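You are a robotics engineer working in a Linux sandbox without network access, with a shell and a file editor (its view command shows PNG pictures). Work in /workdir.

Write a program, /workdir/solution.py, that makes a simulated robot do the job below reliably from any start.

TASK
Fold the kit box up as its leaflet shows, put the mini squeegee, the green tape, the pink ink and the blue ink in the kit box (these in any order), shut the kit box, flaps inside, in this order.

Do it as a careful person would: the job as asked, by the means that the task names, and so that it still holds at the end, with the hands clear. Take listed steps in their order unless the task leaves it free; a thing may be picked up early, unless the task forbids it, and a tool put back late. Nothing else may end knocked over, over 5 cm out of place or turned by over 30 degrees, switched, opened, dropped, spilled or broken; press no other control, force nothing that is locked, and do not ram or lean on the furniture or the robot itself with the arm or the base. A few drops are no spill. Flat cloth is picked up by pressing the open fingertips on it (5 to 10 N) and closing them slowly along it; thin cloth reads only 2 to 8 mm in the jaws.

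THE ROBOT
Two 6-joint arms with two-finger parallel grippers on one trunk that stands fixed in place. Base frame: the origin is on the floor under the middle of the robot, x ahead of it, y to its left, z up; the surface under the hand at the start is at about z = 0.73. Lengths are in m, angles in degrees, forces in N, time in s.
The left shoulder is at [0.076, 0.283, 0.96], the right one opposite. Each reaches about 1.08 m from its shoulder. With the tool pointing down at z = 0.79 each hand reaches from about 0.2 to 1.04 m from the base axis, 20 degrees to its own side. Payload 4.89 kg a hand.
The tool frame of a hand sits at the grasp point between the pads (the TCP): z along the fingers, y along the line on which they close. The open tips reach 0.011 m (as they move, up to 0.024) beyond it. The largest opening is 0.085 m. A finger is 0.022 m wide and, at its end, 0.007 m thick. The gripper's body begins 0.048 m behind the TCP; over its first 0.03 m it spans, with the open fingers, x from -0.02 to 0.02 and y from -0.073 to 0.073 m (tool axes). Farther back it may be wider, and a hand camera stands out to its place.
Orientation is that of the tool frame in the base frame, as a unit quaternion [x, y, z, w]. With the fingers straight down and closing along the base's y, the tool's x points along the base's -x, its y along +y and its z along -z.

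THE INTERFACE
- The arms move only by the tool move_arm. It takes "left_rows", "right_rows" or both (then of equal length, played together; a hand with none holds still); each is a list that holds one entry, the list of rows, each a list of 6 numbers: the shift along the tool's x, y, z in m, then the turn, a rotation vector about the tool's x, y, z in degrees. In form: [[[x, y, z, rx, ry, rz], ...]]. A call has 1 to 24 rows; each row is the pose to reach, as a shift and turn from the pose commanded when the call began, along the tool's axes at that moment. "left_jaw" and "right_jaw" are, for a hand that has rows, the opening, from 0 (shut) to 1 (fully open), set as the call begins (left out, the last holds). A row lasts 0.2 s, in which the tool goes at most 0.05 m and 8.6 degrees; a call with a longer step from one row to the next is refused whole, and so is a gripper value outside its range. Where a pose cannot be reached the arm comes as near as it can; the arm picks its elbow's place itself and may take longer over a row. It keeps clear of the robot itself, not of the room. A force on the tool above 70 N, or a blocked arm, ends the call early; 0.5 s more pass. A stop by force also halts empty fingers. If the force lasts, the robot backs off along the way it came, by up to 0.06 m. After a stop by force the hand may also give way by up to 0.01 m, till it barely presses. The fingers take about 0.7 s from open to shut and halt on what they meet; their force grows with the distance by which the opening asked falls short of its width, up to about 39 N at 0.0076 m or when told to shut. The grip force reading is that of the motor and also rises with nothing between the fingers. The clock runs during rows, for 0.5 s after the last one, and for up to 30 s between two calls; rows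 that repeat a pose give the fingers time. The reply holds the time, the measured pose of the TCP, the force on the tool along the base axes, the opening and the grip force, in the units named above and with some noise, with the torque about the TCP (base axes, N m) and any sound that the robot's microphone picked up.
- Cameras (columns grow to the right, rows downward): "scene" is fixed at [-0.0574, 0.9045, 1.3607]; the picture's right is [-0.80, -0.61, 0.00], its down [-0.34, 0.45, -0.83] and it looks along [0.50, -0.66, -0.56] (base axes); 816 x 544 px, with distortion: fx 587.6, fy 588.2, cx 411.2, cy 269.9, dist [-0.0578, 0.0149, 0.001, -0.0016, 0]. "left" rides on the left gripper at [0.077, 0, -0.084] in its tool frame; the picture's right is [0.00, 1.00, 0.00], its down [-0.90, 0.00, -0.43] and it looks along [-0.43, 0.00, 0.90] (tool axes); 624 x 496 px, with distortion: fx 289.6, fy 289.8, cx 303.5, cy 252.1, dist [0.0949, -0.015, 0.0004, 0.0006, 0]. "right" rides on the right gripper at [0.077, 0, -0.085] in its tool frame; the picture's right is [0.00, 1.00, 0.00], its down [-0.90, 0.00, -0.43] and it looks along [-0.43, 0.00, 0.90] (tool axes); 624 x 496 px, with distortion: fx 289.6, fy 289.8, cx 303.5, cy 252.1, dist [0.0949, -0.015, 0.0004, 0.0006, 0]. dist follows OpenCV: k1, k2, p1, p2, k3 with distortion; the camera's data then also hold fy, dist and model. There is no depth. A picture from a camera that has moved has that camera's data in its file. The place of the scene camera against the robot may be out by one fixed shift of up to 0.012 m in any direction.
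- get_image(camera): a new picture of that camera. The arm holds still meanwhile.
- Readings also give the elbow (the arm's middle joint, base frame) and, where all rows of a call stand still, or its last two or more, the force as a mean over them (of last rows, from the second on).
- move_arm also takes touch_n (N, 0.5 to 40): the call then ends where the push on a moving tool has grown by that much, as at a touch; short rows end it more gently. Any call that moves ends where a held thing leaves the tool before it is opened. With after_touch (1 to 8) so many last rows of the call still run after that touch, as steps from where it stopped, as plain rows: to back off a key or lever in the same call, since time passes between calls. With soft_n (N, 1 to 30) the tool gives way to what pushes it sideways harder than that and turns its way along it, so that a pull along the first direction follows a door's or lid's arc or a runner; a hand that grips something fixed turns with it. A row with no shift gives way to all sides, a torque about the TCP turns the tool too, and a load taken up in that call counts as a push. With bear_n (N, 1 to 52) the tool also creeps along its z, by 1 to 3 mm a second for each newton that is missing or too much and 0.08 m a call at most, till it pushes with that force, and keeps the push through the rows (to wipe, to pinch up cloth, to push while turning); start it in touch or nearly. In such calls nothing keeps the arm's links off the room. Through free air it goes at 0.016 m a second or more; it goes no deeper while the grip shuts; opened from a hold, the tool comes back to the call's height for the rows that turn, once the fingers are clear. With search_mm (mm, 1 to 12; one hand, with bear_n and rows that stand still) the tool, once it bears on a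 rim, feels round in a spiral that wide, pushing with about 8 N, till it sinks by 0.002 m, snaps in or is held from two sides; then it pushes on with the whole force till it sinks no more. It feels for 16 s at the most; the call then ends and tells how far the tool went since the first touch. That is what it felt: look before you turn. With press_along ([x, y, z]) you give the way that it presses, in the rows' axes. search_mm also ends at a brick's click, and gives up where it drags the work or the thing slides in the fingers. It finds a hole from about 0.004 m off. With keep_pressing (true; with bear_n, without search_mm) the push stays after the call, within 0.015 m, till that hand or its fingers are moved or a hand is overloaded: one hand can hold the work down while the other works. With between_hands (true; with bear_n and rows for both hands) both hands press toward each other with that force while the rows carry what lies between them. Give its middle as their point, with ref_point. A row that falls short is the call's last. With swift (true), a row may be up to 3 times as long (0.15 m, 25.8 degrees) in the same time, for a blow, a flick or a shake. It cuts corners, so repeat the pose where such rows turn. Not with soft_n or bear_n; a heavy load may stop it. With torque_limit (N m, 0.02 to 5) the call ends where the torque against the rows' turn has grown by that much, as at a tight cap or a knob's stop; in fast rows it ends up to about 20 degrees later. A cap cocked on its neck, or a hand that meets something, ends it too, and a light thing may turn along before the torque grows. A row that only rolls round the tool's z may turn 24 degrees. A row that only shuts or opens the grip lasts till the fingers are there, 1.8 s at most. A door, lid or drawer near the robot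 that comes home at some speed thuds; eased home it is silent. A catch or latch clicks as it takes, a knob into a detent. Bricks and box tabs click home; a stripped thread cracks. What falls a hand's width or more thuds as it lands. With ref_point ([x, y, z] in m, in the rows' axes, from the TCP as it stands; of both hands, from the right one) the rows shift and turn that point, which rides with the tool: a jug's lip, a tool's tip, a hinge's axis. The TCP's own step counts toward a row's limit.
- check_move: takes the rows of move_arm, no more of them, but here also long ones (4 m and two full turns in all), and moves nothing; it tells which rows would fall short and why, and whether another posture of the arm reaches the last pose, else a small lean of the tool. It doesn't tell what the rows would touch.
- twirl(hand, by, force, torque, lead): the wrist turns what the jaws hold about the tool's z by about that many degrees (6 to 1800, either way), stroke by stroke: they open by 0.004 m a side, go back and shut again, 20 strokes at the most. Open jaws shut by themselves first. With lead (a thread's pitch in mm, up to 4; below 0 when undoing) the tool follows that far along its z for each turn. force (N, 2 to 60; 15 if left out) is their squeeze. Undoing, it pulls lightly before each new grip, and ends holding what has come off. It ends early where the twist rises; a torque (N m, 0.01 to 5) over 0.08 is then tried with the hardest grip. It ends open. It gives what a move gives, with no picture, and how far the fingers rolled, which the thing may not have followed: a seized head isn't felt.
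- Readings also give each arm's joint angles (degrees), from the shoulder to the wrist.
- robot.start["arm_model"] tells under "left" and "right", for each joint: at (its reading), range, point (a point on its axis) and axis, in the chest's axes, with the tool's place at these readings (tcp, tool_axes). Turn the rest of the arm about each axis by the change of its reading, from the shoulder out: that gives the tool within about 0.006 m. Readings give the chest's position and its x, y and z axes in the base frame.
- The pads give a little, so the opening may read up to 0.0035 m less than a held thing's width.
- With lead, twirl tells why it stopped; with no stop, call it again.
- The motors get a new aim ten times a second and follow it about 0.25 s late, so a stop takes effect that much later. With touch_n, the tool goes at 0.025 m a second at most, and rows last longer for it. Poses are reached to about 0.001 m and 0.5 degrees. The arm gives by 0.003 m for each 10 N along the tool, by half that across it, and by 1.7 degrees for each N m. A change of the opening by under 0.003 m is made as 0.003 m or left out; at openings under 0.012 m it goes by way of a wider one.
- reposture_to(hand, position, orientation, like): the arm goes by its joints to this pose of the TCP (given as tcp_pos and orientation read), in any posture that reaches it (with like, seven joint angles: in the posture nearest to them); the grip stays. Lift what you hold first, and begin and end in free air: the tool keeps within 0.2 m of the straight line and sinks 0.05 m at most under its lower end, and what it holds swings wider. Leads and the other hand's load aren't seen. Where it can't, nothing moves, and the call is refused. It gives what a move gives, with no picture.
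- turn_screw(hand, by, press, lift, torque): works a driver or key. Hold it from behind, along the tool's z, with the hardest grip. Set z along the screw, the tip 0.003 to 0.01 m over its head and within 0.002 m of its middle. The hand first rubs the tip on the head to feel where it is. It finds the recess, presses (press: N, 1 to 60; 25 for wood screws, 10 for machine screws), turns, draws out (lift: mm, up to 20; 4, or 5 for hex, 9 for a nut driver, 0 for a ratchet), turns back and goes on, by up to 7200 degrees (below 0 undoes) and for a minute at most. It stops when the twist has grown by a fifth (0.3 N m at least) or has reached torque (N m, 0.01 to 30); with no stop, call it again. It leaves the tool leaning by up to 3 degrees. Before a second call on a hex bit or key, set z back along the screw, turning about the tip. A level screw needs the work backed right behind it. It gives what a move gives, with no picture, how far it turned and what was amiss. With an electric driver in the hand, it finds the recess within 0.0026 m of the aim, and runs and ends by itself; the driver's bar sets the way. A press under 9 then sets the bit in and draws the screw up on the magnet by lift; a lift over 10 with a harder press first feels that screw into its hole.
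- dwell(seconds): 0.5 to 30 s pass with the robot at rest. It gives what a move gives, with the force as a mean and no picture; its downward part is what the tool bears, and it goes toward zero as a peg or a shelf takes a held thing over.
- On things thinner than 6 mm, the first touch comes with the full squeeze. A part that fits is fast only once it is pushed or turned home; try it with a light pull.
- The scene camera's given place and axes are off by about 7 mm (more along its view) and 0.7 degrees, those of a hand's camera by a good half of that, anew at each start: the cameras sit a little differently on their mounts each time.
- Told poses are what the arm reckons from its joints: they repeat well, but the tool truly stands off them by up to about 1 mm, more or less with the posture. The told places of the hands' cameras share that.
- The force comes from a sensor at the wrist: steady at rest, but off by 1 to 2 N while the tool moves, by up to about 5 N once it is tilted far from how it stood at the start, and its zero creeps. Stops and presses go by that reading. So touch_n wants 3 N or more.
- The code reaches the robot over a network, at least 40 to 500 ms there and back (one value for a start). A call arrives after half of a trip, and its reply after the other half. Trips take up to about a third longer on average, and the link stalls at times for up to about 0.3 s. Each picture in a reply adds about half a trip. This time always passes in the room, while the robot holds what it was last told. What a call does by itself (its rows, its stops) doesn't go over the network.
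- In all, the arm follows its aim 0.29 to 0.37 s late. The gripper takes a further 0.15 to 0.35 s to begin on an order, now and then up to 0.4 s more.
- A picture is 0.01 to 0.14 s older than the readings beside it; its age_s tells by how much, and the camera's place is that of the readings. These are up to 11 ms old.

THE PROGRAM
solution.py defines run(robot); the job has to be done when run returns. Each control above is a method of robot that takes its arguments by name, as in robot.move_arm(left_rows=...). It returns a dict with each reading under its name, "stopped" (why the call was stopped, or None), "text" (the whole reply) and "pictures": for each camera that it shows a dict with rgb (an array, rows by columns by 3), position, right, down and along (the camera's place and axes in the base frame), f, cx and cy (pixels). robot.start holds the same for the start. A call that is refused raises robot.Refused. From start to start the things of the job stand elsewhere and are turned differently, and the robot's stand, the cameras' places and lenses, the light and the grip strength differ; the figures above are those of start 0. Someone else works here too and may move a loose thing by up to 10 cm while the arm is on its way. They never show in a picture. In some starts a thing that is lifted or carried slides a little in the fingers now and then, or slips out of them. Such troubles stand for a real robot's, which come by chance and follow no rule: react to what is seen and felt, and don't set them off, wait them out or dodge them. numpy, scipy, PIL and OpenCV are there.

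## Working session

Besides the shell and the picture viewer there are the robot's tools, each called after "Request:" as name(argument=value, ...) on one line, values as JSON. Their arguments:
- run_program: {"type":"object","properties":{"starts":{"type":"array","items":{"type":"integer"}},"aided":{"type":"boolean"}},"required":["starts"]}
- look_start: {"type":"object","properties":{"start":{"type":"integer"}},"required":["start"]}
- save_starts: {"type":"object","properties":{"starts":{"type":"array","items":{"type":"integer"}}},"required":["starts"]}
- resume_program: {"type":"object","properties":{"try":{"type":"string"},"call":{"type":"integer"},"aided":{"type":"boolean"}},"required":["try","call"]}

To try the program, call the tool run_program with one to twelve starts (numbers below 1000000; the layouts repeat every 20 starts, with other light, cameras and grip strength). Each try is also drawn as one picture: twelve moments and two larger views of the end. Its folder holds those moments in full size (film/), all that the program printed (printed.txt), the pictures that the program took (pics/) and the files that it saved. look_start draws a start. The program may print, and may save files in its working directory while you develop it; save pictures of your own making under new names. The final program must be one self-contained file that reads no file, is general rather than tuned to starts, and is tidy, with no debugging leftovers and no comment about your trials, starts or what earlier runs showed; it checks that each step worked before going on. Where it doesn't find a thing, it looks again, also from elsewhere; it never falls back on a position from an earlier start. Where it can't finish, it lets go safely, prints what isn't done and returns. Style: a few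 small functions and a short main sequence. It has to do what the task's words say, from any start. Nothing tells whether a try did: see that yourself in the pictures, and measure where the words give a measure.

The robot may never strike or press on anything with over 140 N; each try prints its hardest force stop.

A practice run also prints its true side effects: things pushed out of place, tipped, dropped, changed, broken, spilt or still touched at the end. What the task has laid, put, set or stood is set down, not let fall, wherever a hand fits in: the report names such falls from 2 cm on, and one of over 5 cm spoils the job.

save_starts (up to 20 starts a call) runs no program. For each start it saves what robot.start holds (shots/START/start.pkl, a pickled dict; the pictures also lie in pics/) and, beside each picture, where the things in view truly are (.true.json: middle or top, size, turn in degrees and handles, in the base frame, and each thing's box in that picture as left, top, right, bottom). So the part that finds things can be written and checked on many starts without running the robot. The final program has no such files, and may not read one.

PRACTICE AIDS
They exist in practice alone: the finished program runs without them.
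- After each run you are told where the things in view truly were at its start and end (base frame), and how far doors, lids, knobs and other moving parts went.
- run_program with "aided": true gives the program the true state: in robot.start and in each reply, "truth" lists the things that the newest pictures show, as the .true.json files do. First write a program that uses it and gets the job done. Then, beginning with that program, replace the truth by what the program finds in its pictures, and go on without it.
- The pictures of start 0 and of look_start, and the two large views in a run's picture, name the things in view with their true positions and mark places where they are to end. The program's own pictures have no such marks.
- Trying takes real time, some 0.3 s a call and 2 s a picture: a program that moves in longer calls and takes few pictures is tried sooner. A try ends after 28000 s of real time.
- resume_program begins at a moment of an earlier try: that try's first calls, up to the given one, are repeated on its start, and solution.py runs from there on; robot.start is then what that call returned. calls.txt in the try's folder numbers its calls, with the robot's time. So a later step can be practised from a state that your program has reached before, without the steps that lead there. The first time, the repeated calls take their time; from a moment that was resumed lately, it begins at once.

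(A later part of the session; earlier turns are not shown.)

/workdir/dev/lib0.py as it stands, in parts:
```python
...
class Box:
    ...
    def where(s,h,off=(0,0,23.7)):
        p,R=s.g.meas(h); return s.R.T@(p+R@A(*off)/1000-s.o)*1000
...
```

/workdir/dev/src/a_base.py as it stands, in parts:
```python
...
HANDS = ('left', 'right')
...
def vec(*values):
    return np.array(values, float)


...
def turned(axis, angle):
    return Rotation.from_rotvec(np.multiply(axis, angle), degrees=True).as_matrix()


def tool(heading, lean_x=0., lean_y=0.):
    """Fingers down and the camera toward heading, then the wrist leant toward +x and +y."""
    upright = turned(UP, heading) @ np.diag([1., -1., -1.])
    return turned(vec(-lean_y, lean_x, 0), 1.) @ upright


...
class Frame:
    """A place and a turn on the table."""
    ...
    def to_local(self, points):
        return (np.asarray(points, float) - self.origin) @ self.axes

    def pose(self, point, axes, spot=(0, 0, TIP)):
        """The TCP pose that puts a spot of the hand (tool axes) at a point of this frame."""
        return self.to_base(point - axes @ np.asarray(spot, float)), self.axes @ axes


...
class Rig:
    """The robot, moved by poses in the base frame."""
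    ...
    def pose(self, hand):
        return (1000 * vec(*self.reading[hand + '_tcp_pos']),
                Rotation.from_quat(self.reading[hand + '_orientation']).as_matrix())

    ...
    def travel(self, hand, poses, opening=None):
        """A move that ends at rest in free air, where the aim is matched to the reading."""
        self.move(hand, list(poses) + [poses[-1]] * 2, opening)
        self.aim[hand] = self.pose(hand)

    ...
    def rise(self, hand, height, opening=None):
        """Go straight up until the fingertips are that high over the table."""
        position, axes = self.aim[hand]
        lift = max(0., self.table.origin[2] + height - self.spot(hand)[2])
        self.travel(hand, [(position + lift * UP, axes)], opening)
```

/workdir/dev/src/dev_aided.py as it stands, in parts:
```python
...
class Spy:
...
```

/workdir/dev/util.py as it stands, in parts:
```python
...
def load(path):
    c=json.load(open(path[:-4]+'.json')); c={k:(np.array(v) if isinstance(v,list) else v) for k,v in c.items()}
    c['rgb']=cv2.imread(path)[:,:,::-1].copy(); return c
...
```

Request:
run_program(starts=[2], aided=true)

```text
start 2: the program ran to its end; ended at 497 s after 227 calls; force stops 0; side effects: none; picture: runs/041_start2/film.png
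truly, at the start (base frame, m): kit box middle [0.511, 0.113, 0.731], turned -7.0 degrees; mini squeegee middle [0.566, -0.229, 0.739], turned -43.0 degrees; kit box inside top [0.511, 0.114, 0.733], turned -7.0 degrees; green tape middle [0.467, -0.24, 0.739], turned -103.0 degrees; pink ink middle [0.553, -0.32, 0.744], turned -2.0 degrees; letter i block middle [0.605, -0.45, 0.742], turned -110.0 degrees; letter p block middle [0.495, -0.455, 0.742], turned -78.0 degrees; kit box right side middle [0.62, 0.099, 0.731], turned to 0.0 degrees (shut 90.0, open 0.0); kit box back wall middle [0.525, 0.227, 0.731], turned to -0.0 degrees (shut 90.0, open 0.0); kit box right back ear middle [0.635, 0.213, 0.731], turned to 0.0 degrees (shut 90.0, open 0.0); kit box front wall middle [0.496, -0.002, 0.731], turned to -0.0 degrees (shut 90.0, open 0.0); kit box left side middle [0.401, 0.126, 0.731], turned to 0.0 degrees (shut 90.0, open 0.0); kit box right front ear middle [0.606, -0.018, 0.731], turned to -0.0 degrees (shut 90.0, open 0.0); kit box wall top middle [0.493, -0.029, 0.731], turned to -0.0 degrees (shut 90.0, open 0.0); kit box left back ear middle [0.415, 0.241, 0.731], turned to 0.0 degrees (shut 90.0, open 0.0); kit box inner wall middle [0.49, -0.056, 0.731], turned to 0.0 degrees (shut 90.0, open 0.0)
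truly, at the end (base frame, m): kit box middle [0.396, 0.026, 0.731], turned 0.0 degrees; mini squeegee middle [0.566, -0.229, 0.739], turned -43.0 degrees; kit box inside top [0.396, 0.028, 0.733], turned 0.0 degrees; green tape middle [0.467, -0.24, 0.739], turned -103.0 degrees; pink ink middle [0.553, -0.32, 0.744], turned -2.0 degrees; blue ink middle [0.384, -0.219, 0.744], turned -11.0 degrees; kit box lid middle [0.396, 0.033, 0.776], turned to 94.4 degrees (shut 90.0, open 0.0); kit box wall top middle [0.396, -0.062, 0.78], turned to 87.9 degrees (shut 90.0, open 0.0); kit box inner wall middle [0.396, -0.059, 0.756], turned to 92.1 degrees (shut 90.0, open 0.0); kit box lid flap middle [0.396, -0.054, 0.754], turned to 84.4 degrees (shut 90.0, open 0.0); kit box left lid wing middle [0.316, 0.031, 0.758], turned to 93.6 degrees (shut 90.0, open 0.0); kit box front wall middle [0.396, -0.066, 0.756], turned to 89.4 degrees (shut 90.0, open 0.0); kit box right lid wing middle [0.478, 0.03, 0.757], turned to 90.0 degrees (shut 90.0, open 0.0); kit box left side middle [0.31, 0.026, 0.756], turned to 91.2 degrees (shut 90.0, open 0.0); kit box right side middle [0.483, 0.026, 0.756], turned to 90.0 degrees (shut 90.0, open 0.0); kit box back wall middle [0.397, 0.119, 0.756], turned to 87.6 degrees (shut 90.0, open 0.0)
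truly, parts that move: kit box right side turns from 90 (shut) to 0 (open) degrees: 0 at the start, 0 to 141.5 on the way, 90 at the end; kit box back wall turns from 90 (shut) to 0 (open) degrees: -0 at the start, -2 to 90.6 on the way, 87.6 at the end; kit box right back ear turns from 90 (shut) to 0 (open) degrees: 0 at the start, -14.5 to 160.7 on the way, 93.5 at the end; kit box front wall turns from 90 (shut) to 0 (open) degrees: -0 at the start, -0.1 to 91.2 on the way, 89.4 at the end; kit box left side turns from 90 (shut) to 0 (open) degrees: 0 at the start, 0 to 140.8 on the way, 91.2 at the end; kit box right front ear turns from 90 (shut) to 0 (open) degrees: -0 at the start, -14.5 to 157.8 on the way, 89.6 at the end; kit box wall top turns from 90 (shut) to 0 (open) degrees: -0 at the start, -0.2 to 91.7 on the way, 87.9 at the end; kit box left back ear turns from 90 (shut) to 0 (open) degrees: 0 at the start, -13.1 to 163.2 on the way, 95 at the end
[(array([  0.3, 332. ,   5.5]), array([ 1.8, -2. , 12.1])), (array([   0.1, -170. ,    2.6]), array([-2.4, -2.5, 15.7]))]
[(array([  1. , 332.5,   2.8]), array([ 8. , -2.7, 11.6])), (array([   2.9, -170.1,    2.8]), array([ 4.9, -3. , 11.2]))]
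#12 drag Fmax2 [442,145,-13] 
[(array([ -1.3, 332. ,   5.6]), array([ 0.9, -1.8, 12. ])), (array([  -0.6, -170.2,    2.7]), array([-2.1, -2.4, 13.3]))]
[(array([ -1.7, 332.3,   3.1]), array([ 0.9, -0.1, -1.4])), (array([   1.2, -169.6,    2.7]), array([ 3.6, -2.2,  8.2]))]
#22 drag Fmax2 [426,154,-13] 
[(array([ -0.5, 332.2,   5.3]), array([ 1.3, -1.5, 10.8])), (array([  -0.4, -171. ,    2.5]), array([-1.9, -3.3, 15.7]))]
[(array([ -1.2, 332.3,   5.8]), array([ 0.8, -0.5, -0.6])), (array([   1.6, -170.5,    2.7]), array([ 3.4, -3.9,  9.2]))]
#32 drag Fmax2 [422,155,-11] 
[(array([ -0.7, 332.1,   5.5]), array([ 0.3, -1.9, 11. ])), (array([   0.3, -170.9,    2.7]), array([-1.7, -1.4, 10.2]))]
[(array([ -0.8, 332.3,   6.8]), array([ 1.2, -0.3, -0.3])), (array([   2.1, -170.6,    2.9]), array([ 4.2, -1.9,  8.9]))]
#42 drag Fmax1 [416,157,-10] 
#58 side Fmax21 [416,157,-10] RS82
#69 side Fmax19 [418,157,-10] LS82 RS82
#75 ear Fmax1 [418,157,-10] LS78 RS82 LFE93
#79 ear Fmax1 [419,157,-10] LS78 RS77 LFE92 RFE92
#95 crease Fmax22 [419,158,-10] LS77 RS77 LFE92 RFE92 FW51 IW83
#117 roll Fmax29 [420,158,-10] LS88 RS88 LFE90 RFE90 FW91 WT58 IW122
   ! 129 ['heard: click, click']
#131 seat Fmax63 [422,159,-10] LS89 RS89 LFE90 RFE90 FW90 WT91 IW89
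#133 slid Fmax1 [396,21,0] LS89 RS89 LFE90 RFE90 FW90 WT91 IW89
#140 free Fmax2 [395,20,0] LS89 RS89 LFE90 RFE90 FW89 WT90 IW90
#144 ear Fmax1 [395,20,0] LBE96
#148 ear Fmax1 [395,21,0] LBE95 RBE94
#161 wing Fmax23 [394,21,0] RW94
#172 wing Fmax18 [396,21,0] LW94 RW94
#193 flap Fmax25 [396,20,0] FL56
#204 lift Fmax4 [396,22,0] BW16 LW94 RW90 FL55
#211 raised Fmax2 [396,23,0] BW90 LW94 RW90 FL56
#227 shut Fmax10 [396,26,0] LS91 RS90 LFE90 RFE90 LBE95 RBE94 FW89 WT88 IW92 BW88 LID94 LW94 RW90 FL84
```

```bash
cd /workdir/dev/src; cat > /tmp/run.py <<'EOF'
import pickle
def run(robot):
    rig=Rig(Spy(robot)); t=rig.table; O=(0,0,0)
    for h in HANDS: rig.rise(h,300)
    rig.travel('left',[t.pose((500,500,330),tool(180),O)])
    for p,hd in (((440,-170,436),180),((440,200,400),180),((430,220,240),135),((400,120,300),225),((400,120,300),270),((370,160,270),330)):
        rig.travel('right',[t.pose(p,tool(hd),O)])
        if hd!=225: rig.robot.get_image(camera='right')
    pickle.dump(rig.robot.T,open('truth.pkl','wb'))
EOF
cat a_base.py d_fold.py dev_aided.py /tmp/run.py > /workdir/solution.py
```

```text
(no output)
```

Request:
run_program(starts=[0,3,4,8,12,17], aided=true)

```text
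start 0: the program ran to its end; ended at 22 s after 14 calls; force stops 0; side effects: none; picture: runs/042_start0/film.png
truly, at the start (base frame, m): kit box middle [0.509, 0.303, 0.731], turned 7.0 degrees; mini squeegee middle [0.4, 0.052, 0.739], turned 3.0 degrees; kit box inside top [0.509, 0.305, 0.733], turned 7.0 degrees; green tape middle [0.333, -0.276, 0.739], turned -151.0 degrees; pink ink middle [0.477, -0.145, 0.744], turned 95.0 degrees; blue ink middle [0.64, -0.037, 0.744], turned 37.0 degrees; kit box back wall middle [0.495, 0.418, 0.731], turned to -0.0 degrees (shut 90.0, open 0.0); kit box left side middle [0.4, 0.289, 0.731], turned to 0.0 degrees (shut 90.0, open 0.0); kit box right side middle [0.619, 0.317, 0.731], turned to 0.0 degrees (shut 90.0, open 0.0); kit box left back ear middle [0.385, 0.403, 0.731], turned to 0.0 degrees (shut 90.0, open 0.0); kit box right back ear middle [0.604, 0.431, 0.731], turned to 0.0 degrees (shut 90.0, open 0.0); letter i block middle [0.555, -0.3, 0.742], turned -110.0 degrees; kit box front wall middle [0.524, 0.188, 0.731], turned to -0.0 degrees (shut 90.0, open 0.0); kit box wall top middle [0.528, 0.161, 0.731], turned to -0.0 degrees (shut 90.0, open 0.0); kit box left front ear middle [0.415, 0.172, 0.731], turned to -0.0 degrees (shut 90.0, open 0.0); kit box right front ear middle [0.634, 0.2, 0.731], turned to -0.0 degrees (shut 90.0, open 0.0)
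truly, at the end (base frame, m): kit box middle [0.509, 0.303, 0.731], turned 7.0 degrees; mini squeegee middle [0.4, 0.052, 0.739], turned 3.0 degrees; kit box inside top [0.509, 0.305, 0.733], turned 7.0 degrees; pink ink middle [0.477, -0.145, 0.744], turned 95.0 degrees; blue ink middle [0.64, -0.037, 0.744], turned 37.0 degrees; kit box left front ear middle [0.415, 0.172, 0.731], turned to -0.0 degrees (shut 90.0, open 0.0); kit box left side middle [0.4, 0.289, 0.731], turned to 0.0 degrees (shut 90.0, open 0.0); kit box front wall middle [0.524, 0.188, 0.731], turned to -0.0 degrees (shut 90.0, open 0.0); kit box wall top middle [0.528, 0.161, 0.731], turned to -0.0 degrees (shut 90.0, open 0.0); kit box inner wall middle [0.531, 0.134, 0.731], turned to 0.0 degrees (shut 90.0, open 0.0); kit box lid middle [0.481, 0.527, 0.731], turned to 0.0 degrees (shut 90.0, open 0.0); kit box back wall middle [0.495, 0.418, 0.731], turned to -0.0 degrees (shut 90.0, open 0.0); kit box right lid wing middle [0.58, 0.543, 0.731], turned to 0.0 degrees (shut 90.0, open 0.0); kit box left lid wing middle [0.38, 0.518, 0.731], turned to 0.0 degrees (shut 90.0, open 0.0); kit box right back ear middle [0.604, 0.431, 0.731], turned to 0.0 degrees (shut 90.0, open 0.0); kit box lid flap middle [0.467, 0.632, 0.731], turned to 0.0 degrees (shut 90.0, open 0.0)
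truly, parts that move: kit box back wall turns from 90 (shut) to 0 (open) degrees: -0 at the start, -0 to -0 on the way, -0 at the end; kit box left side turns from 90 (shut) to 0 (open) degrees: 0 at the start, 0 to 0 on the way, 0 at the end; kit box right side turns from 90 (shut) to 0 (open) degrees: 0 at the start, 0 to 0 on the way, 0 at the end; kit box left back ear turns from 90 (shut) to 0 (open) degrees: 0 at the start, 0 to 0 on the way, 0 at the end; kit box right back ear turns from 90 (shut) to 0 (open) degrees: 0 at the start, 0 to 0 on the way, 0 at the end; kit box front wall turns from 90 (shut) to 0 (open) degrees: -0 at the start, -0 to -0 on the way, -0 at the end; kit box wall top turns from 90 (shut) to 0 (open) degrees: -0 at the start, -0 to -0 on the way, -0 at the end; kit box left front ear turns from 90 (shut) to 0 (open) degrees: -0 at the start, -0 to -0 on the way, -0 at the end

start 3: the program ran to its end; ended at 26 s after 14 calls; force stops 0; side effects: none; picture: runs/042_start3/film.png
truly, at the start (base frame, m): kit box middle [0.437, 0.188, 0.731], turned -19.0 degrees; mini squeegee middle [0.564, -0.048, 0.739], turned 64.0 degrees; kit box inside top [0.437, 0.19, 0.733], turned -19.0 degrees; green tape middle [0.438, -0.178, 0.739], turned 157.0 degrees; pink ink middle [0.269, -0.033, 0.744], turned 142.0 degrees; blue ink middle [0.276, -0.203, 0.744], turned -75.0 degrees; kit box right lid wing middle [0.607, 0.372, 0.731], turned to 0.0 degrees (shut 90.0, open 0.0); kit box right back ear middle [0.579, 0.261, 0.731], turned to 0.0 degrees (shut 90.0, open 0.0); kit box lid middle [0.511, 0.402, 0.731], turned to 0.0 degrees (shut 90.0, open 0.0); kit box back wall middle [0.475, 0.297, 0.731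], turned to -0.0 degrees (shut 90.0, open 0.0); box leaflet middle [0.745, 0.13, 0.863], turned -87.0 degrees; letter i block middle [0.505, -0.35, 0.742], turned -110.0 degrees; kit box right side middle [0.541, 0.152, 0.731], turned to 0.0 degrees (shut 90.0, open 0.0); kit box lid flap middle [0.545, 0.502, 0.731], turned to 0.0 degrees (shut 90.0, open 0.0); kit box left lid wing middle [0.417, 0.438, 0.731], turned to 0.0 degrees (shut 90.0, open 0.0); kit box left back ear middle [0.37, 0.333, 0.731], turned to 0.0 degrees (shut 90.0, open 0.0)
truly, at the end (base frame, m): kit box middle [0.437, 0.188, 0.731], turned -19.0 degrees; mini squeegee middle [0.564, -0.048, 0.739], turned 64.0 degrees; kit box inside top [0.437, 0.19, 0.733], turned -19.0 degrees; green tape middle [0.438, -0.178, 0.739], turned 157.0 degrees; pink ink middle [0.269, -0.033, 0.744], turned 142.0 degrees; kit box left side middle [0.332, 0.224, 0.731], turned to 0.0 degrees (shut 90.0, open 0.0); kit box front wall middle [0.399, 0.079, 0.731], turned to -0.0 degrees (shut 90.0, open 0.0); kit box left front ear middle [0.294, 0.113, 0.731], turned to -0.0 degrees (shut 90.0, open 0.0); kit box wall top middle [0.39, 0.053, 0.731], turned to -0.0 degrees (shut 90.0, open 0.0); kit box inner wall middle [0.381, 0.027, 0.731], turned to 0.0 degrees (shut 90.0, open 0.0); kit box right side middle [0.541, 0.152, 0.731], turned to 0.0 degrees (shut 90.0, open 0.0); kit box left back ear middle [0.37, 0.333, 0.731], turned to 0.0 degrees (shut 90.0, open 0.0); kit box back wall middle [0.475, 0.297, 0.731], turned to -0.0 degrees (shut 90.0, open 0.0); kit box right front ear middle [0.503, 0.041, 0.731], turned to -0.0 degrees (shut 90.0, open 0.0); kit box lid flap middle [0.545, 0.502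, 0.731], turned to 0.0 degrees (shut 90.0, open 0.0); kit box lid middle [0.511, 0.402, 0.731], turned to 0.0 degrees (shut 90.0, open 0.0)
truly, parts that move: kit box right lid wing turns from 90 (shut) to 0 (open) degrees: 0 at the start, 0 to 0 on the way, 0 at the end; kit box right back ear turns from 90 (shut) to 0 (open) degrees: 0 at the start, 0 to 0 on the way, 0 at the end; kit box lid turns from 90 (shut) to 0 (open) degrees: 0 at the start, 0 to 0 on the way, 0 at the end; kit box back wall turns from 90 (shut) to 0 (open) degrees: -0 at the start, -0 to -0 on the way, -0 at the end; kit box right side turns from 90 (shut) to 0 (open) degrees: 0 at the start, 0 to 0 on the way, 0 at the end; kit box lid flap turns from 90 (shut) to 0 (open) degrees: 0 at the start, 0 to 0 on the way, 0 at the end; kit box left lid wing turns from 90 (shut) to 0 (open) degrees: 0 at the start, 0 to 0 on the way, 0 at the end; kit box left back ear turns from 90 (shut) to 0 (open) degrees: 0 at the start, 0 to 0 on the way, 0 at the end

start 4: the program ran to its end; ended at 25 s after 14 calls; force stops 0; side effects: none; picture: runs/042_start4/film.png
truly, at the start (base frame, m): kit box middle [0.347, 0.256, 0.731], turned -15.0 degrees; mini squeegee middle [0.532, -0.14, 0.739], turned 151.0 degrees; kit box inside top [0.348, 0.257, 0.733], turned -15.0 degrees; blue ink middle [0.443, -0.026, 0.744], turned 99.0 degrees; box leaflet middle [0.672, 0.261, 0.863], turned -93.0 degrees; letter i block middle [0.505, -0.3, 0.742], turned -110.0 degrees; kit box right back ear middle [0.483, 0.339, 0.731], turned to 0.0 degrees (shut 90.0, open 0.0); kit box right lid wing middle [0.503, 0.452, 0.731], turned to 0.0 degrees (shut 90.0, open 0.0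); kit box right side middle [0.455, 0.228, 0.731], turned to 0.0 degrees (shut 90.0, open 0.0); kit box lid middle [0.404, 0.475, 0.731], turned to 0.0 degrees (shut 90.0, open 0.0); kit box back wall middle [0.377, 0.368, 0.731], turned to -0.0 degrees (shut 90.0, open 0.0); kit box right front ear middle [0.425, 0.114, 0.731], turned to -0.0 degrees (shut 90.0, open 0.0); kit box lid flap middle [0.431, 0.577, 0.731], turned to 0.0 degrees (shut 90.0, open 0.0); type leaflet middle [0.714, -0.56, 0.863], turned -90.0 degrees
truly, at the end (base frame, m): kit box middle [0.347, 0.256, 0.731], turned -15.0 degrees; kit box inside top [0.348, 0.257, 0.733], turned -15.0 degrees; green tape middle [0.368, -0.152, 0.739], turned -158.0 degrees; pink ink middle [0.325, -0.046, 0.744], turned -28.0 degrees; blue ink middle [0.443, -0.026, 0.744], turned 99.0 degrees; kit box front wall middle [0.318, 0.144, 0.731], turned to -0.0 degrees (shut 90.0, open 0.0); kit box right front ear middle [0.425, 0.114, 0.731], turned to -0.0 degrees (shut 90.0, open 0.0); kit box wall top middle [0.311, 0.117, 0.731], turned to -0.0 degrees (shut 90.0, open 0.0); kit box inner wall middle [0.305, 0.091, 0.731], turned to 0.0 degrees (shut 90.0, open 0.0); kit box right side middle [0.455, 0.228, 0.731], turned to 0.0 degrees (shut 90.0, open 0.0); kit box left front ear middle [0.211, 0.17, 0.731], turned to -0.0 degrees (shut 90.0, open 0.0); kit box left side middle [0.24, 0.284, 0.731], turned to 0.0 degrees (shut 90.0, open 0.0); kit box right lid wing middle [0.503, 0.452, 0.731], turned to 0.0 degrees (shut 90.0, open 0.0); kit box back wall middle [0.377, 0.368, 0.731], turned to -0.0 degrees (shut 90.0, open 0.0); kit box right back ear middle [0.483, 0.339, 0.731], turned to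 0.0 degrees (shut 90.0, open 0.0); kit box lid middle [0.404, 0.475, 0.731], turned to 0.0 degrees (shut 90.0, open 0.0)
truly, parts that move: kit box right back ear turns from 90 (shut) to 0 (open) degrees: 0 at the start, 0 to 0 on the way, 0 at the end; kit box right lid wing turns from 90 (shut) to 0 (open) degrees: 0 at the start, 0 to 0 on the way, 0 at the end; kit box right side turns from 90 (shut) to 0 (open) degrees: 0 at the start, 0 to 0 on the way, 0 at the end; kit box lid turns from 90 (shut) to 0 (open) degrees: 0 at the start, 0 to 0 on the way, 0 at the end; kit box back wall turns from 90 (shut) to 0 (open) degrees: -0 at the start, -0 to -0 on the way, -0 at the end; kit box right front ear turns from 90 (shut) to 0 (open) degrees: -0 at the start, -0 to -0 on the way, -0 at the end; kit box lid flap turns from 90 (shut) to 0 (open) degrees: 0 at the start, 0 to 0 on the way, 0 at the end; kit box left lid wing turns from 90 (shut) to 0 (open) degrees: 0 at the start, 0 to 0 on the way, 0 at the end

start 8: the program ran to its end; ended at 24 s after 14 calls; force stops 0; side effects: none; picture: runs/042_start8/film.png
truly, at the start (base frame, m): kit box middle [0.406, 0.047, 0.731], turned 1.0 degrees; mini squeegee middle [0.58, -0.188, 0.739], turned 145.0 degrees; kit box inside top [0.406, 0.048, 0.733], turned 1.0 degrees; green tape middle [0.316, -0.204, 0.739], turned -81.0 degrees; pink ink middle [0.404, -0.224, 0.744], turned 80.0 degrees; blue ink middle [0.243, -0.025, 0.744], turned -103.0 degrees; letter i block middle [0.505, -0.4, 0.742], turned -110.0 degrees; box leaflet middle [0.724, 0.136, 0.863], turned -85.0 degrees; type leaflet middle [0.714, -0.66, 0.863], turned -90.0 degrees; kit box right side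 middle [0.517, 0.049, 0.731], turned to 0.0 degrees (shut 90.0, open 0.0); letter p block middle [0.395, -0.405, 0.742], turned -78.0 degrees; kit box right back ear middle [0.515, 0.164, 0.731], turned to 0.0 degrees (shut 90.0, open 0.0); kit box right front ear middle [0.519, -0.069, 0.731], turned to -0.0 degrees (shut 90.0, open 0.0); kit box back wall middle [0.404, 0.162, 0.731], turned to -0.0 degrees (shut 90.0, open 0.0); kit box front wall middle [0.409, -0.069, 0.731], turned to -0.0 degrees (shut 90.0, open 0.0); kit box right lid wing middle [0.503, 0.278, 0.731], turned to 0.0 degrees (shut 90.0, open 0.0)
truly, at the end (base frame, m): kit box middle [0.406, 0.047, 0.731], turned 1.0 degrees; mini squeegee middle [0.58, -0.188, 0.739], turned 145.0 degrees; kit box inside top [0.406, 0.048, 0.733], turned 1.0 degrees; green tape middle [0.316, -0.204, 0.739], turned -81.0 degrees; pink ink middle [0.404, -0.224, 0.744], turned 80.0 degrees; blue ink middle [0.243, -0.025, 0.744], turned -103.0 degrees; kit box back wall middle [0.404, 0.162, 0.731], turned to -0.0 degrees (shut 90.0, open 0.0); kit box left back ear middle [0.294, 0.16, 0.731], turned to 0.0 degrees (shut 90.0, open 0.0); kit box lid middle [0.402, 0.273, 0.731], turned to 0.0 degrees (shut 90.0, open 0.0); kit box left lid wing middle [0.301, 0.274, 0.731], turned to 0.0 degrees (shut 90.0, open 0.0); kit box left side middle [0.296, 0.045, 0.731], turned to 0.0 degrees (shut 90.0, open 0.0); kit box right back ear middle [0.515, 0.164, 0.731], turned to 0.0 degrees (shut 90.0, open 0.0); kit box right lid wing middle [0.503, 0.278, 0.731], turned to 0.0 degrees (shut 90.0, open 0.0); kit box right side middle [0.517, 0.049, 0.731], turned to 0.0 degrees (shut 90.0, open 0.0); kit box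 lid flap middle [0.4, 0.379, 0.731], turned to 0.0 degrees (shut 90.0, open 0.0); kit box front wall middle [0.409, -0.069, 0.731], turned to -0.0 degrees (shut 90.0, open 0.0)
truly, parts that move: kit box right side turns from 90 (shut) to 0 (open) degrees: 0 at the start, 0 to 0 on the way, 0 at the end; kit box right back ear turns from 90 (shut) to 0 (open) degrees: 0 at the start, 0 to 0 on the way, 0 at the end; kit box right front ear turns from 90 (shut) to 0 (open) degrees: -0 at the start, -0 to -0 on the way, -0 at the end; kit box back wall turns from 90 (shut) to 0 (open) degrees: -0 at the start, -0 to -0 on the way, -0 at the end; kit box front wall turns from 90 (shut) to 0 (open) degrees: -0 at the start, -0 to -0 on the way, -0 at the end; kit box right lid wing turns from 90 (shut) to 0 (open) degrees: 0 at the start, 0 to 0 on the way, 0 at the end; kit box lid flap turns from 90 (shut) to 0 (open) degrees: 0 at the start, 0 to 0 on the way, 0 at the end; kit box lid turns from 90 (shut) to 0 (open) degrees: 0 at the start, 0 to 0 on the way, 0 at the end

start 12: the program ran to its end; ended at 20 s after 14 calls; force stops 0; side effects: none; picture: runs/042_start12/film.png
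truly, at the start (base frame, m): kit box middle [0.472, 0.274, 0.731], turned 29.0 degrees; mini squeegee middle [0.529, -0.238, 0.739], turned 167.0 degrees; kit box inside top [0.471, 0.275, 0.733], turned 29.0 degrees; green tape middle [0.531, -0.022, 0.739], turned -57.0 degrees; pink ink middle [0.659, -0.07, 0.744], turned -13.0 degrees; blue ink middle [0.375, 0.007, 0.744], turned -104.0 degrees; box leaflet middle [0.75, 0.256, 0.863], turned -79.0 degrees; kit box right side middle [0.569, 0.327, 0.731], turned to 0.0 degrees (shut 90.0, open 0.0); kit box right back ear middle [0.513, 0.428, 0.731], turned to 0.0 degrees (shut 90.0, open 0.0); kit box right front ear middle [0.626, 0.224, 0.731], turned to -0.0 degrees (shut 90.0, open 0.0); kit box right lid wing middle [0.449, 0.523, 0.731], turned to 0.0 degrees (shut 90.0, open 0.0); kit box back wall middle [0.416, 0.375, 0.731], turned to -0.0 degrees (shut 90.0, open 0.0); kit box front wall middle [0.528, 0.172, 0.731], turned to -0.0 degrees (shut 90.0, open 0.0); kit box inner wall middle [0.554, 0.125, 0.731], turned to 0.0 degrees (shut 90.0, open 0.0); kit box wall top middle [0.541, 0.148, 0.731], turned to -0.0 degrees (shut 90.0, open 0.0); kit box lid middle [0.363, 0.472, 0.731], turned to 0.0 degrees (shut 90.0, open 0.0)
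truly, at the end (base frame, m): kit box middle [0.472, 0.274, 0.731], turned 29.0 degrees; mini squeegee middle [0.529, -0.238, 0.739], turned 167.0 degrees; kit box inside top [0.471, 0.275, 0.733], turned 29.0 degrees; green tape middle [0.531, -0.022, 0.739], turned -57.0 degrees; pink ink middle [0.659, -0.07, 0.744], turned -13.0 degrees; blue ink middle [0.375, 0.007, 0.744], turned -104.0 degrees; kit box left side middle [0.375, 0.22, 0.731], turned to 0.0 degrees (shut 90.0, open 0.0); kit box left front ear middle [0.432, 0.117, 0.731], turned to -0.0 degrees (shut 90.0, open 0.0); kit box front wall middle [0.528, 0.172, 0.731], turned to -0.0 degrees (shut 90.0, open 0.0); kit box left back ear middle [0.32, 0.321, 0.731], turned to 0.0 degrees (shut 90.0, open 0.0); kit box wall top middle [0.541, 0.148, 0.731], turned to -0.0 degrees (shut 90.0, open 0.0); kit box inner wall middle [0.554, 0.125, 0.731], turned to 0.0 degrees (shut 90.0, open 0.0); kit box right lid wing middle [0.449, 0.523, 0.731], turned to 0.0 degrees (shut 90.0, open 0.0); kit box right back ear middle [0.513, 0.428, 0.731], turned to 0.0 degrees (shut 90.0, open 0.0); kit box back wall middle [0.416, 0.375, 0.731], turned to -0.0 degrees (shut 90.0, open 0.0); kit box lid middle [0.363, 0.472, 0.731], turned to 0.0 degrees (shut 90.0, open 0.0)
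truly, parts that move: kit box right side turns from 90 (shut) to 0 (open) degrees: 0 at the start, 0 to 0 on the way, 0 at the end; kit box right back ear turns from 90 (shut) to 0 (open) degrees: 0 at the start, 0 to 0 on the way, 0 at the end; kit box right front ear turns from 90 (shut) to 0 (open) degrees: -0 at the start, -0 to -0 on the way, -0 at the end; kit box right lid wing turns from 90 (shut) to 0 (open) degrees: 0 at the start, 0 to 0 on the way, 0 at the end; kit box back wall turns from 90 (shut) to 0 (open) degrees: -0 at the start, -0 to -0 on the way, -0 at the end; kit box front wall turns from 90 (shut) to 0 (open) degrees: -0 at the start, -0 to -0 on the way, -0 at the end; kit box inner wall turns from 90 (shut) to 0 (open) degrees: 0 at the start, 0 to 0 on the way, 0 at the end; kit box wall top turns from 90 (shut) to 0 (open) degrees: -0 at the start, -0 to -0 on the way, -0 at the end

start 17: the program ran to its end; ended at 29 s after 14 calls; force stops 0; side effects: none; picture: runs/042_start17/film.png
truly, at the start (base frame, m): kit box middle [0.396, 0.226, 0.731], turned 6.0 degrees; mini squeegee middle [0.502, -0.05, 0.739], turned 83.0 degrees; kit box inside top [0.396, 0.227, 0.733], turned 6.0 degrees; green tape middle [0.429, -0.248, 0.739], turned -126.0 degrees; pink ink middle [0.359, -0.149, 0.744], turned -160.0 degrees; blue ink middle [0.338, -0.252, 0.744], turned 141.0 degrees; box leaflet middle [0.704, 0.163, 0.863], turned -98.0 degrees; letter i block middle [0.505, -0.35, 0.742], turned -110.0 degrees; kit box right front ear middle [0.519, 0.121, 0.731], turned to -0.0 degrees (shut 90.0, open 0.0); type leaflet middle [0.714, -0.61, 0.863], turned -90.0 degrees; kit box right side middle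 [0.506, 0.238, 0.731], turned to 0.0 degrees (shut 90.0, open 0.0); kit box front wall middle [0.409, 0.111, 0.731], turned to -0.0 degrees (shut 90.0, open 0.0); kit box wall top middle [0.412, 0.083, 0.731], turned to -0.0 degrees (shut 90.0, open 0.0); kit box inner wall middle [0.415, 0.057, 0.731], turned to 0.0 degrees (shut 90.0, open 0.0); letter p block middle [0.395, -0.355, 0.742], turned -78.0 degrees; kit box right back ear middle [0.493, 0.353, 0.731], turned to 0.0 degrees (shut 90.0, open 0.0)
truly, at the end (base frame, m): kit box middle [0.396, 0.226, 0.731], turned 6.0 degrees; mini squeegee middle [0.502, -0.05, 0.739], turned 83.0 degrees; kit box inside top [0.396, 0.227, 0.733], turned 6.0 degrees; green tape middle [0.429, -0.248, 0.739], turned -126.0 degrees; pink ink middle [0.359, -0.149, 0.744], turned -160.0 degrees; blue ink middle [0.338, -0.252, 0.744], turned 141.0 degrees; kit box front wall middle [0.409, 0.111, 0.731], turned to -0.0 degrees (shut 90.0, open 0.0); kit box wall top middle [0.412, 0.083, 0.731], turned to -0.0 degrees (shut 90.0, open 0.0); kit box left front ear middle [0.299, 0.096, 0.731], turned to -0.0 degrees (shut 90.0, open 0.0); kit box left side middle [0.286, 0.213, 0.731], turned to 0.0 degrees (shut 90.0, open 0.0); kit box inner wall middle [0.415, 0.057, 0.731], turned to 0.0 degrees (shut 90.0, open 0.0); kit box right front ear middle [0.519, 0.121, 0.731], turned to -0.0 degrees (shut 90.0, open 0.0); kit box right side middle [0.506, 0.238, 0.731], turned to 0.0 degrees (shut 90.0, open 0.0); kit box back wall middle [0.383, 0.341, 0.731], turned to -0.0 degrees (shut 90.0, open 0.0); kit box left back ear middle [0.273, 0.328, 0.731], turned to 0.0 degrees (shut 90.0, open 0.0); kit box right lid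 wing middle [0.47, 0.465, 0.731], turned to 0.0 degrees (shut 90.0, open 0.0)
truly, parts that move: kit box right front ear turns from 90 (shut) to 0 (open) degrees: -0 at the start, -0 to -0 on the way, -0 at the end; kit box right side turns from 90 (shut) to 0 (open) degrees: 0 at the start, 0 to 0 on the way, 0 at the end; kit box front wall turns from 90 (shut) to 0 (open) degrees: -0 at the start, -0 to -0 on the way, -0 at the end; kit box wall top turns from 90 (shut) to 0 (open) degrees: -0 at the start, -0 to -0 on the way, -0 at the end; kit box inner wall turns from 90 (shut) to 0 (open) degrees: 0 at the start, 0 to 0 on the way, 0 at the end; kit box right back ear turns from 90 (shut) to 0 (open) degrees: 0 at the start, 0 to 0 on the way, 0 at the end; kit box left front ear turns from 90 (shut) to 0 (open) degrees: -0 at the start, -0 to -0 on the way, -0 at the end; kit box right lid wing turns from 90 (shut) to 0 (open) degrees: 0 at the start, 0 to 0 on the way, 0 at the end
```

```bash
cd /workdir; ls runs/042_start4 runs/042_start4/pics | tr '\n' ' '; cat > dev/mosaic.py <<'EOF'
import cv2,sys,numpy as np
def mosaic(ims,cols,scale=1.0,out='/tmp/v.png'):
    ims=[cv2.resize(i,None,fx=scale,fy=scale,interpolation=cv2.INTER_AREA if scale<1 else cv2.INTER_CUBIC) for i in ims]
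    h=max(i.shape[0] for i in ims); w=max(i.shape[1] for i in ims)
    ims=[cv2.copyMakeBorder(i if i.ndim==3 else cv2.cvtColor(i,cv2.COLOR_GRAY2BGR),0,h-i.shape[0]+2,0,w-i.shape[1]+2,cv2.BORDER_CONSTANT) for i in ims]
    while len(ims)%cols: ims.append(ims[0]*0)
    cv2.imwrite(out,cv2.vconcat([cv2.hconcat(ims[i:i+cols]) for i in range(0,len(ims),cols)]))
if __name__=='__main__': mosaic([cv2.imread(f) for f in sys.argv[3:]],int(sys.argv[1]),float(sys.argv[2]))
EOF
python3 dev/mosaic.py 5 0.5 $(for s in 0 4 12; do ls runs/042_start$s/pics/*right.png | tail -5; done)
```

```text
runs/042_start4: calls.txt film film.png pics printed.txt solution.py truth.pkl  runs/042_start4/pics: 000_left.json 000_left.png 000_right.json 000_right.png 000_scene.json 000_scene.png 006_right.json 006_right.png 009_right.json 009_right.png 011_right.json 011_right.png 015_right.json 015_right.png 018_right.json 018_right.png 
```

View /tmp/v.png

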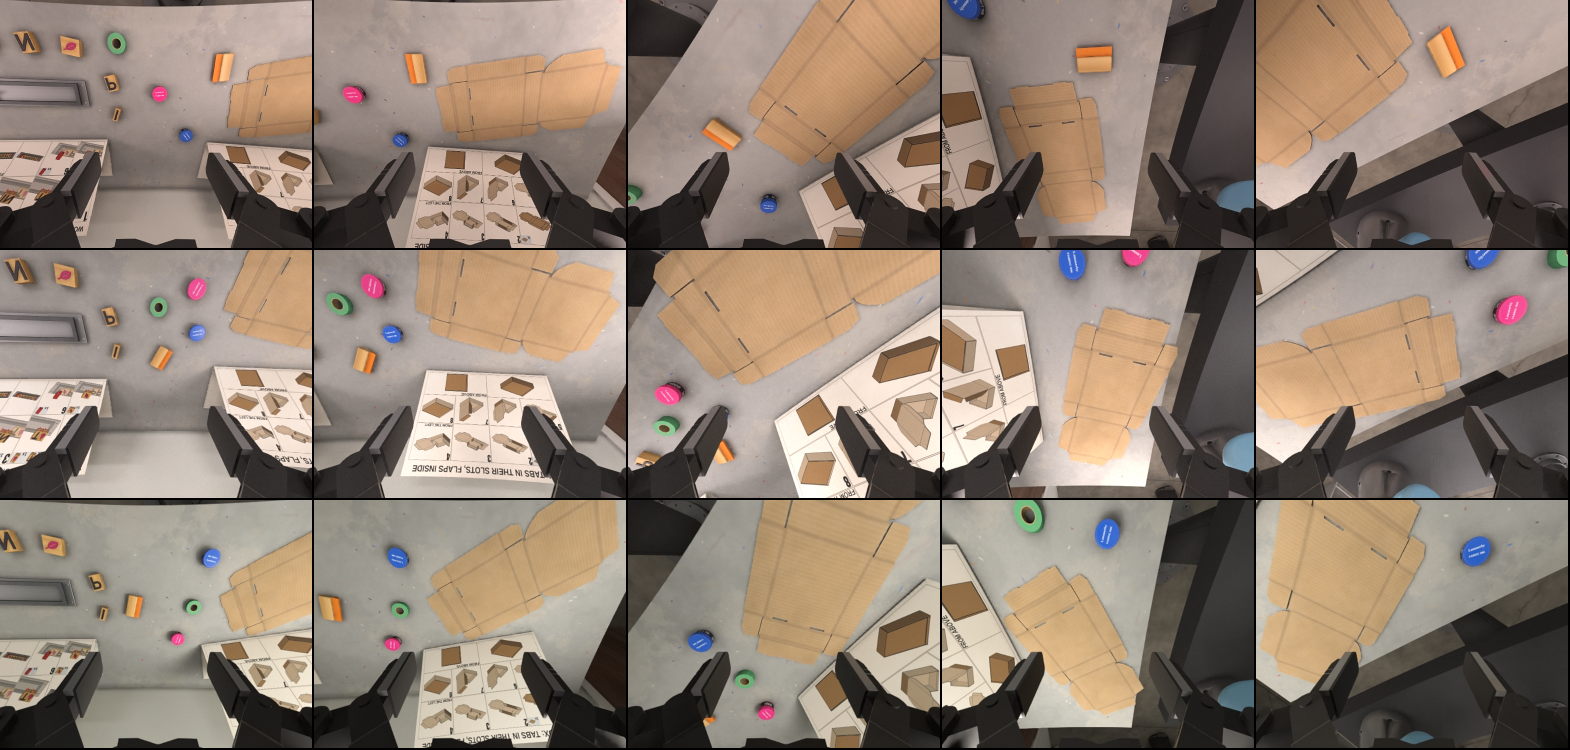

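```bash
cd /workdir/dev/src; cat > b_see.py <<'EOF'
# ---------------------------------------------------------------- pictures

def top_grid(step):
    """Base x (by row) and y (by column) of a map of the table."""
    return np.meshgrid(np.arange(150., 790., step), np.arange(-520., 720., step), indexing='ij')


class Picture:
    """A picture of a hand camera. A mount is a shift and a turn of the camera, in its own axes."""

    def __init__(self, data, mount, white):
        self.position = 1000 * vec(*data['position'])
        self.axes = np.array([data['right'], data['down'], data['along']], float)
        self.focal, self.centre = vec(data['f'], data['fy']), vec(data['cx'], data['cy'])
        self.lens, self.mount = data['dist'], mount
        self.rgb = np.asarray(data['rgb'], np.float32) / np.float32(white)

    def eye(self):
        return self.position + self.mount[:3] @ self.axes

    def project(self, points):
        seen = (points - self.eye()) @ self.axes.T @ turned(self.mount[3:], 1.)
        depth = np.maximum(seen[..., 2], 1.)
        x, y = np.clip(seen[..., 0] / depth, -2, 2), np.clip(seen[..., 1] / depth, -2, 2)
        k1, k2, p1, p2, k3 = self.lens
        rr = x * x + y * y
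        spread = np.minimum(rr, 2.5)
        gain = 1 + spread * (k1 + spread * (k2 + spread * k3))
        return self.centre + self.focal * np.stack([x * gain + 2 * p1 * x * y + p2 * (rr + 2 * x * x),
                                                    y * gain + 2 * p2 * x * y + p1 * (rr + 2 * y * y)], -1)

    def at(self, pixels):
        """Colours at a grid of pixels; black outside the picture."""
        return cv2.remap(self.rgb, np.float32(pixels), None, cv2.INTER_LINEAR)

    def from_above(self, x, y, z):
        return self.at(self.project(np.stack([x, y, np.full_like(x, z)], -1)))


def tint(rgb):
    """How much browner than the table a colour is: about 0 for the table and 0.25 for card."""
    return (rgb[..., 0] - rgb[..., 2]) / (rgb[..., 0] + rgb[..., 2] + .05)


def card_evidence(rgb):
    """1 for card, -1 for the table and 0 for what is too dark to tell, such as a hand."""
    return np.clip((tint(rgb) - .12) * 20, -1, 1) * (rgb.max(-1) > .4)

EOF
cd /workdir; cat > dev/vt.py <<'EOF'
import json,glob,pickle,sys,numpy as np,cv2
sys.path.insert(0,'/workdir/dev'); from mosaic import mosaic
for f in ('a_base','b_see','c_find'):
    try: exec(open(f'/workdir/dev/src/{f}.py').read())
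    except FileNotFoundError: pass
np.set_printoptions(precision=2,suppress=True,linewidth=200)
def data(png):
    d=json.load(open(png[:-4]+'.json')); d['rgb']=cv2.imread(png)[:,:,::-1].copy(); return d
def pics(run,cam='right'): return [data(f) for f in sorted(glob.glob(f'/workdir/runs/{run}/pics/*_{cam}.png'))[1:]]
def u8(rgb,k=140): return np.clip(rgb[...,::-1]*k,0,255).astype(np.uint8)
def truebox(T):
    P={'kit box':(0,0),'kit box lid':(0,226.05),'kit box inner wall':(0,-169.8),'kit box lid flap':(0,332.5),'kit box front wall':(0,-115.75),'kit box back wall':(0,115.65),'kit box wall top':(0,-143.2),'kit box left side':(-110.7,0),'kit box right side':(110.7,0)}
    a=np.array([P[n] for n in P if n in T],float); b=np.array([T[n]['centre'][:2] for n in P if n in T])*1000
    za=a@[1,1j]; zb=b@[1,1j]; r=((zb-zb.mean())*np.conj(za-za.mean())).sum(); r/=abs(r); o=zb.mean()-r*za.mean()
    return Frame(o.real,o.imag,730,np.degrees(np.angle(r)))
EOF
cat > /tmp/t.py <<'EOF'
exec(open('/workdir/dev/vt.py').read())
ims=[]
for s in (0,3,4,8,12,17):
    D=pics(f'042_start{s}'); T=pickle.load(open(f'runs/042_start{s}/truth.pkl','rb')); b=truebox(T)
    x,y=top_grid(4); p=Picture(D[0],np.zeros(6),1.); top=p.from_above(x,y,730)
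    m=(x>300)&(x<600)&(y>-330)&(y<-50); white=np.median(top[m],0)
    out=[]
    for d in D:
        p=Picture(d,np.zeros(6),white); top=p.from_above(x,y,730); L=b.to_local(np.stack([x,y,x*0],-1))
        c=(abs(L[...,0])<80)&(L[...,1]>-180)&(L[...,1]<300)&(top.max(-1)>.4); t=(abs(L[...,0])<200)&((abs(L[...,0])>145)|(L[...,1]>370)|(L[...,1]<-210))&(abs(L[...,1]-80)<330)&(top.max(-1)>.4)&(x<560)&(x>280)
        out.append(f"{np.percentile(tint(top[c]),[2,50])}/{np.median(top[c][:,1]):.2f} {np.percentile(tint(top[t]),[10,50,90])}/{np.median(top[t][:,1]):.2f}")
    print(s,white,b.origin,b.yaw); print('  ',*out[:3],sep=' | ')
    t0=Picture(D[0],np.zeros(6),white).from_above(x,y,730); t1=Picture(D[1],np.zeros(6),white).from_above(x,y,730)
    ims.append(u8(np.where((y<20)[...,None],t0,t1)[::-1,::-1]))
mosaic(ims,3,1.6)
EOF
python3 /tmp/t.py
```

```text
0 [162.73 146.37 139.37] [509.47 302.84 730.  ] 7.3042930603089165
   | [0.18 0.2 ]/1.04 [-0.01 -0.    0.24]/1.21 | [0.18 0.2 ]/1.03 [-0.01 -0.01  0.01]/1.17 | [0.19 0.2 ]/1.00 [-0.01 -0.01  0.27]/1.07
3 [130.44 138.74 141.  ] [436.75 188.   730.  ] -19.077303869463833
   | [0.19 0.2 ]/0.99 [-0.01 -0.    0.09]/1.04 | [0.19 0.2 ]/0.99 [-0.01 -0.    0.  ]/1.07 | [0.19 0.2 ]/1.00 [-0.01 -0.    0.09]/1.00
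4 [165.   154.91 148.7 ] [347.36 255.83 730.  ] -14.578537928265675
   | [0.17 0.2 ]/1.03 [-0.01 -0.    0.01]/1.16 | [0.18 0.2 ]/1.05 [-0.01 -0.    0.01]/1.15 | [0.18 0.2 ]/1.03 [-0.01 -0.    0.01]/1.18
8 [168.51 157.62 146.82] [406.42  46.84 730.  ] 1.1221946373052751
   | [0.16 0.18]/1.02 [-0.03 -0.02 -0.01]/1.05 | [0.16 0.18]/1.13 [-0.03 -0.02 -0.01]/1.23 | [-0.03  0.18]/1.08 [-0.04 -0.02 -0.01]/1.17
12 [170.84 166.67 155.5 ] [471.96 273.57 730.  ] 28.905103764876923
   | [0.18 0.2 ]/1.04 [-0.01 -0.01  0.  ]/1.09 | [0.18 0.2 ]/0.96 [-0.01 -0.01  0.01]/1.00 | [0.18 0.2 ]/0.94 [-0.01 -0.01  0.01]/0.93
17 [169.   169.   167.93] [396.04 225.68 730.  ] 6.406259662458662
   | [0.18 0.2 ]/1.10 [-0.    0.    0.02]/1.16 | [0.19 0.2 ]/1.05 [-0.   -0.    0.01]/1.06 | [0.19 0.2 ]/1.17 [-0.    0.    0.01]/1.21
```

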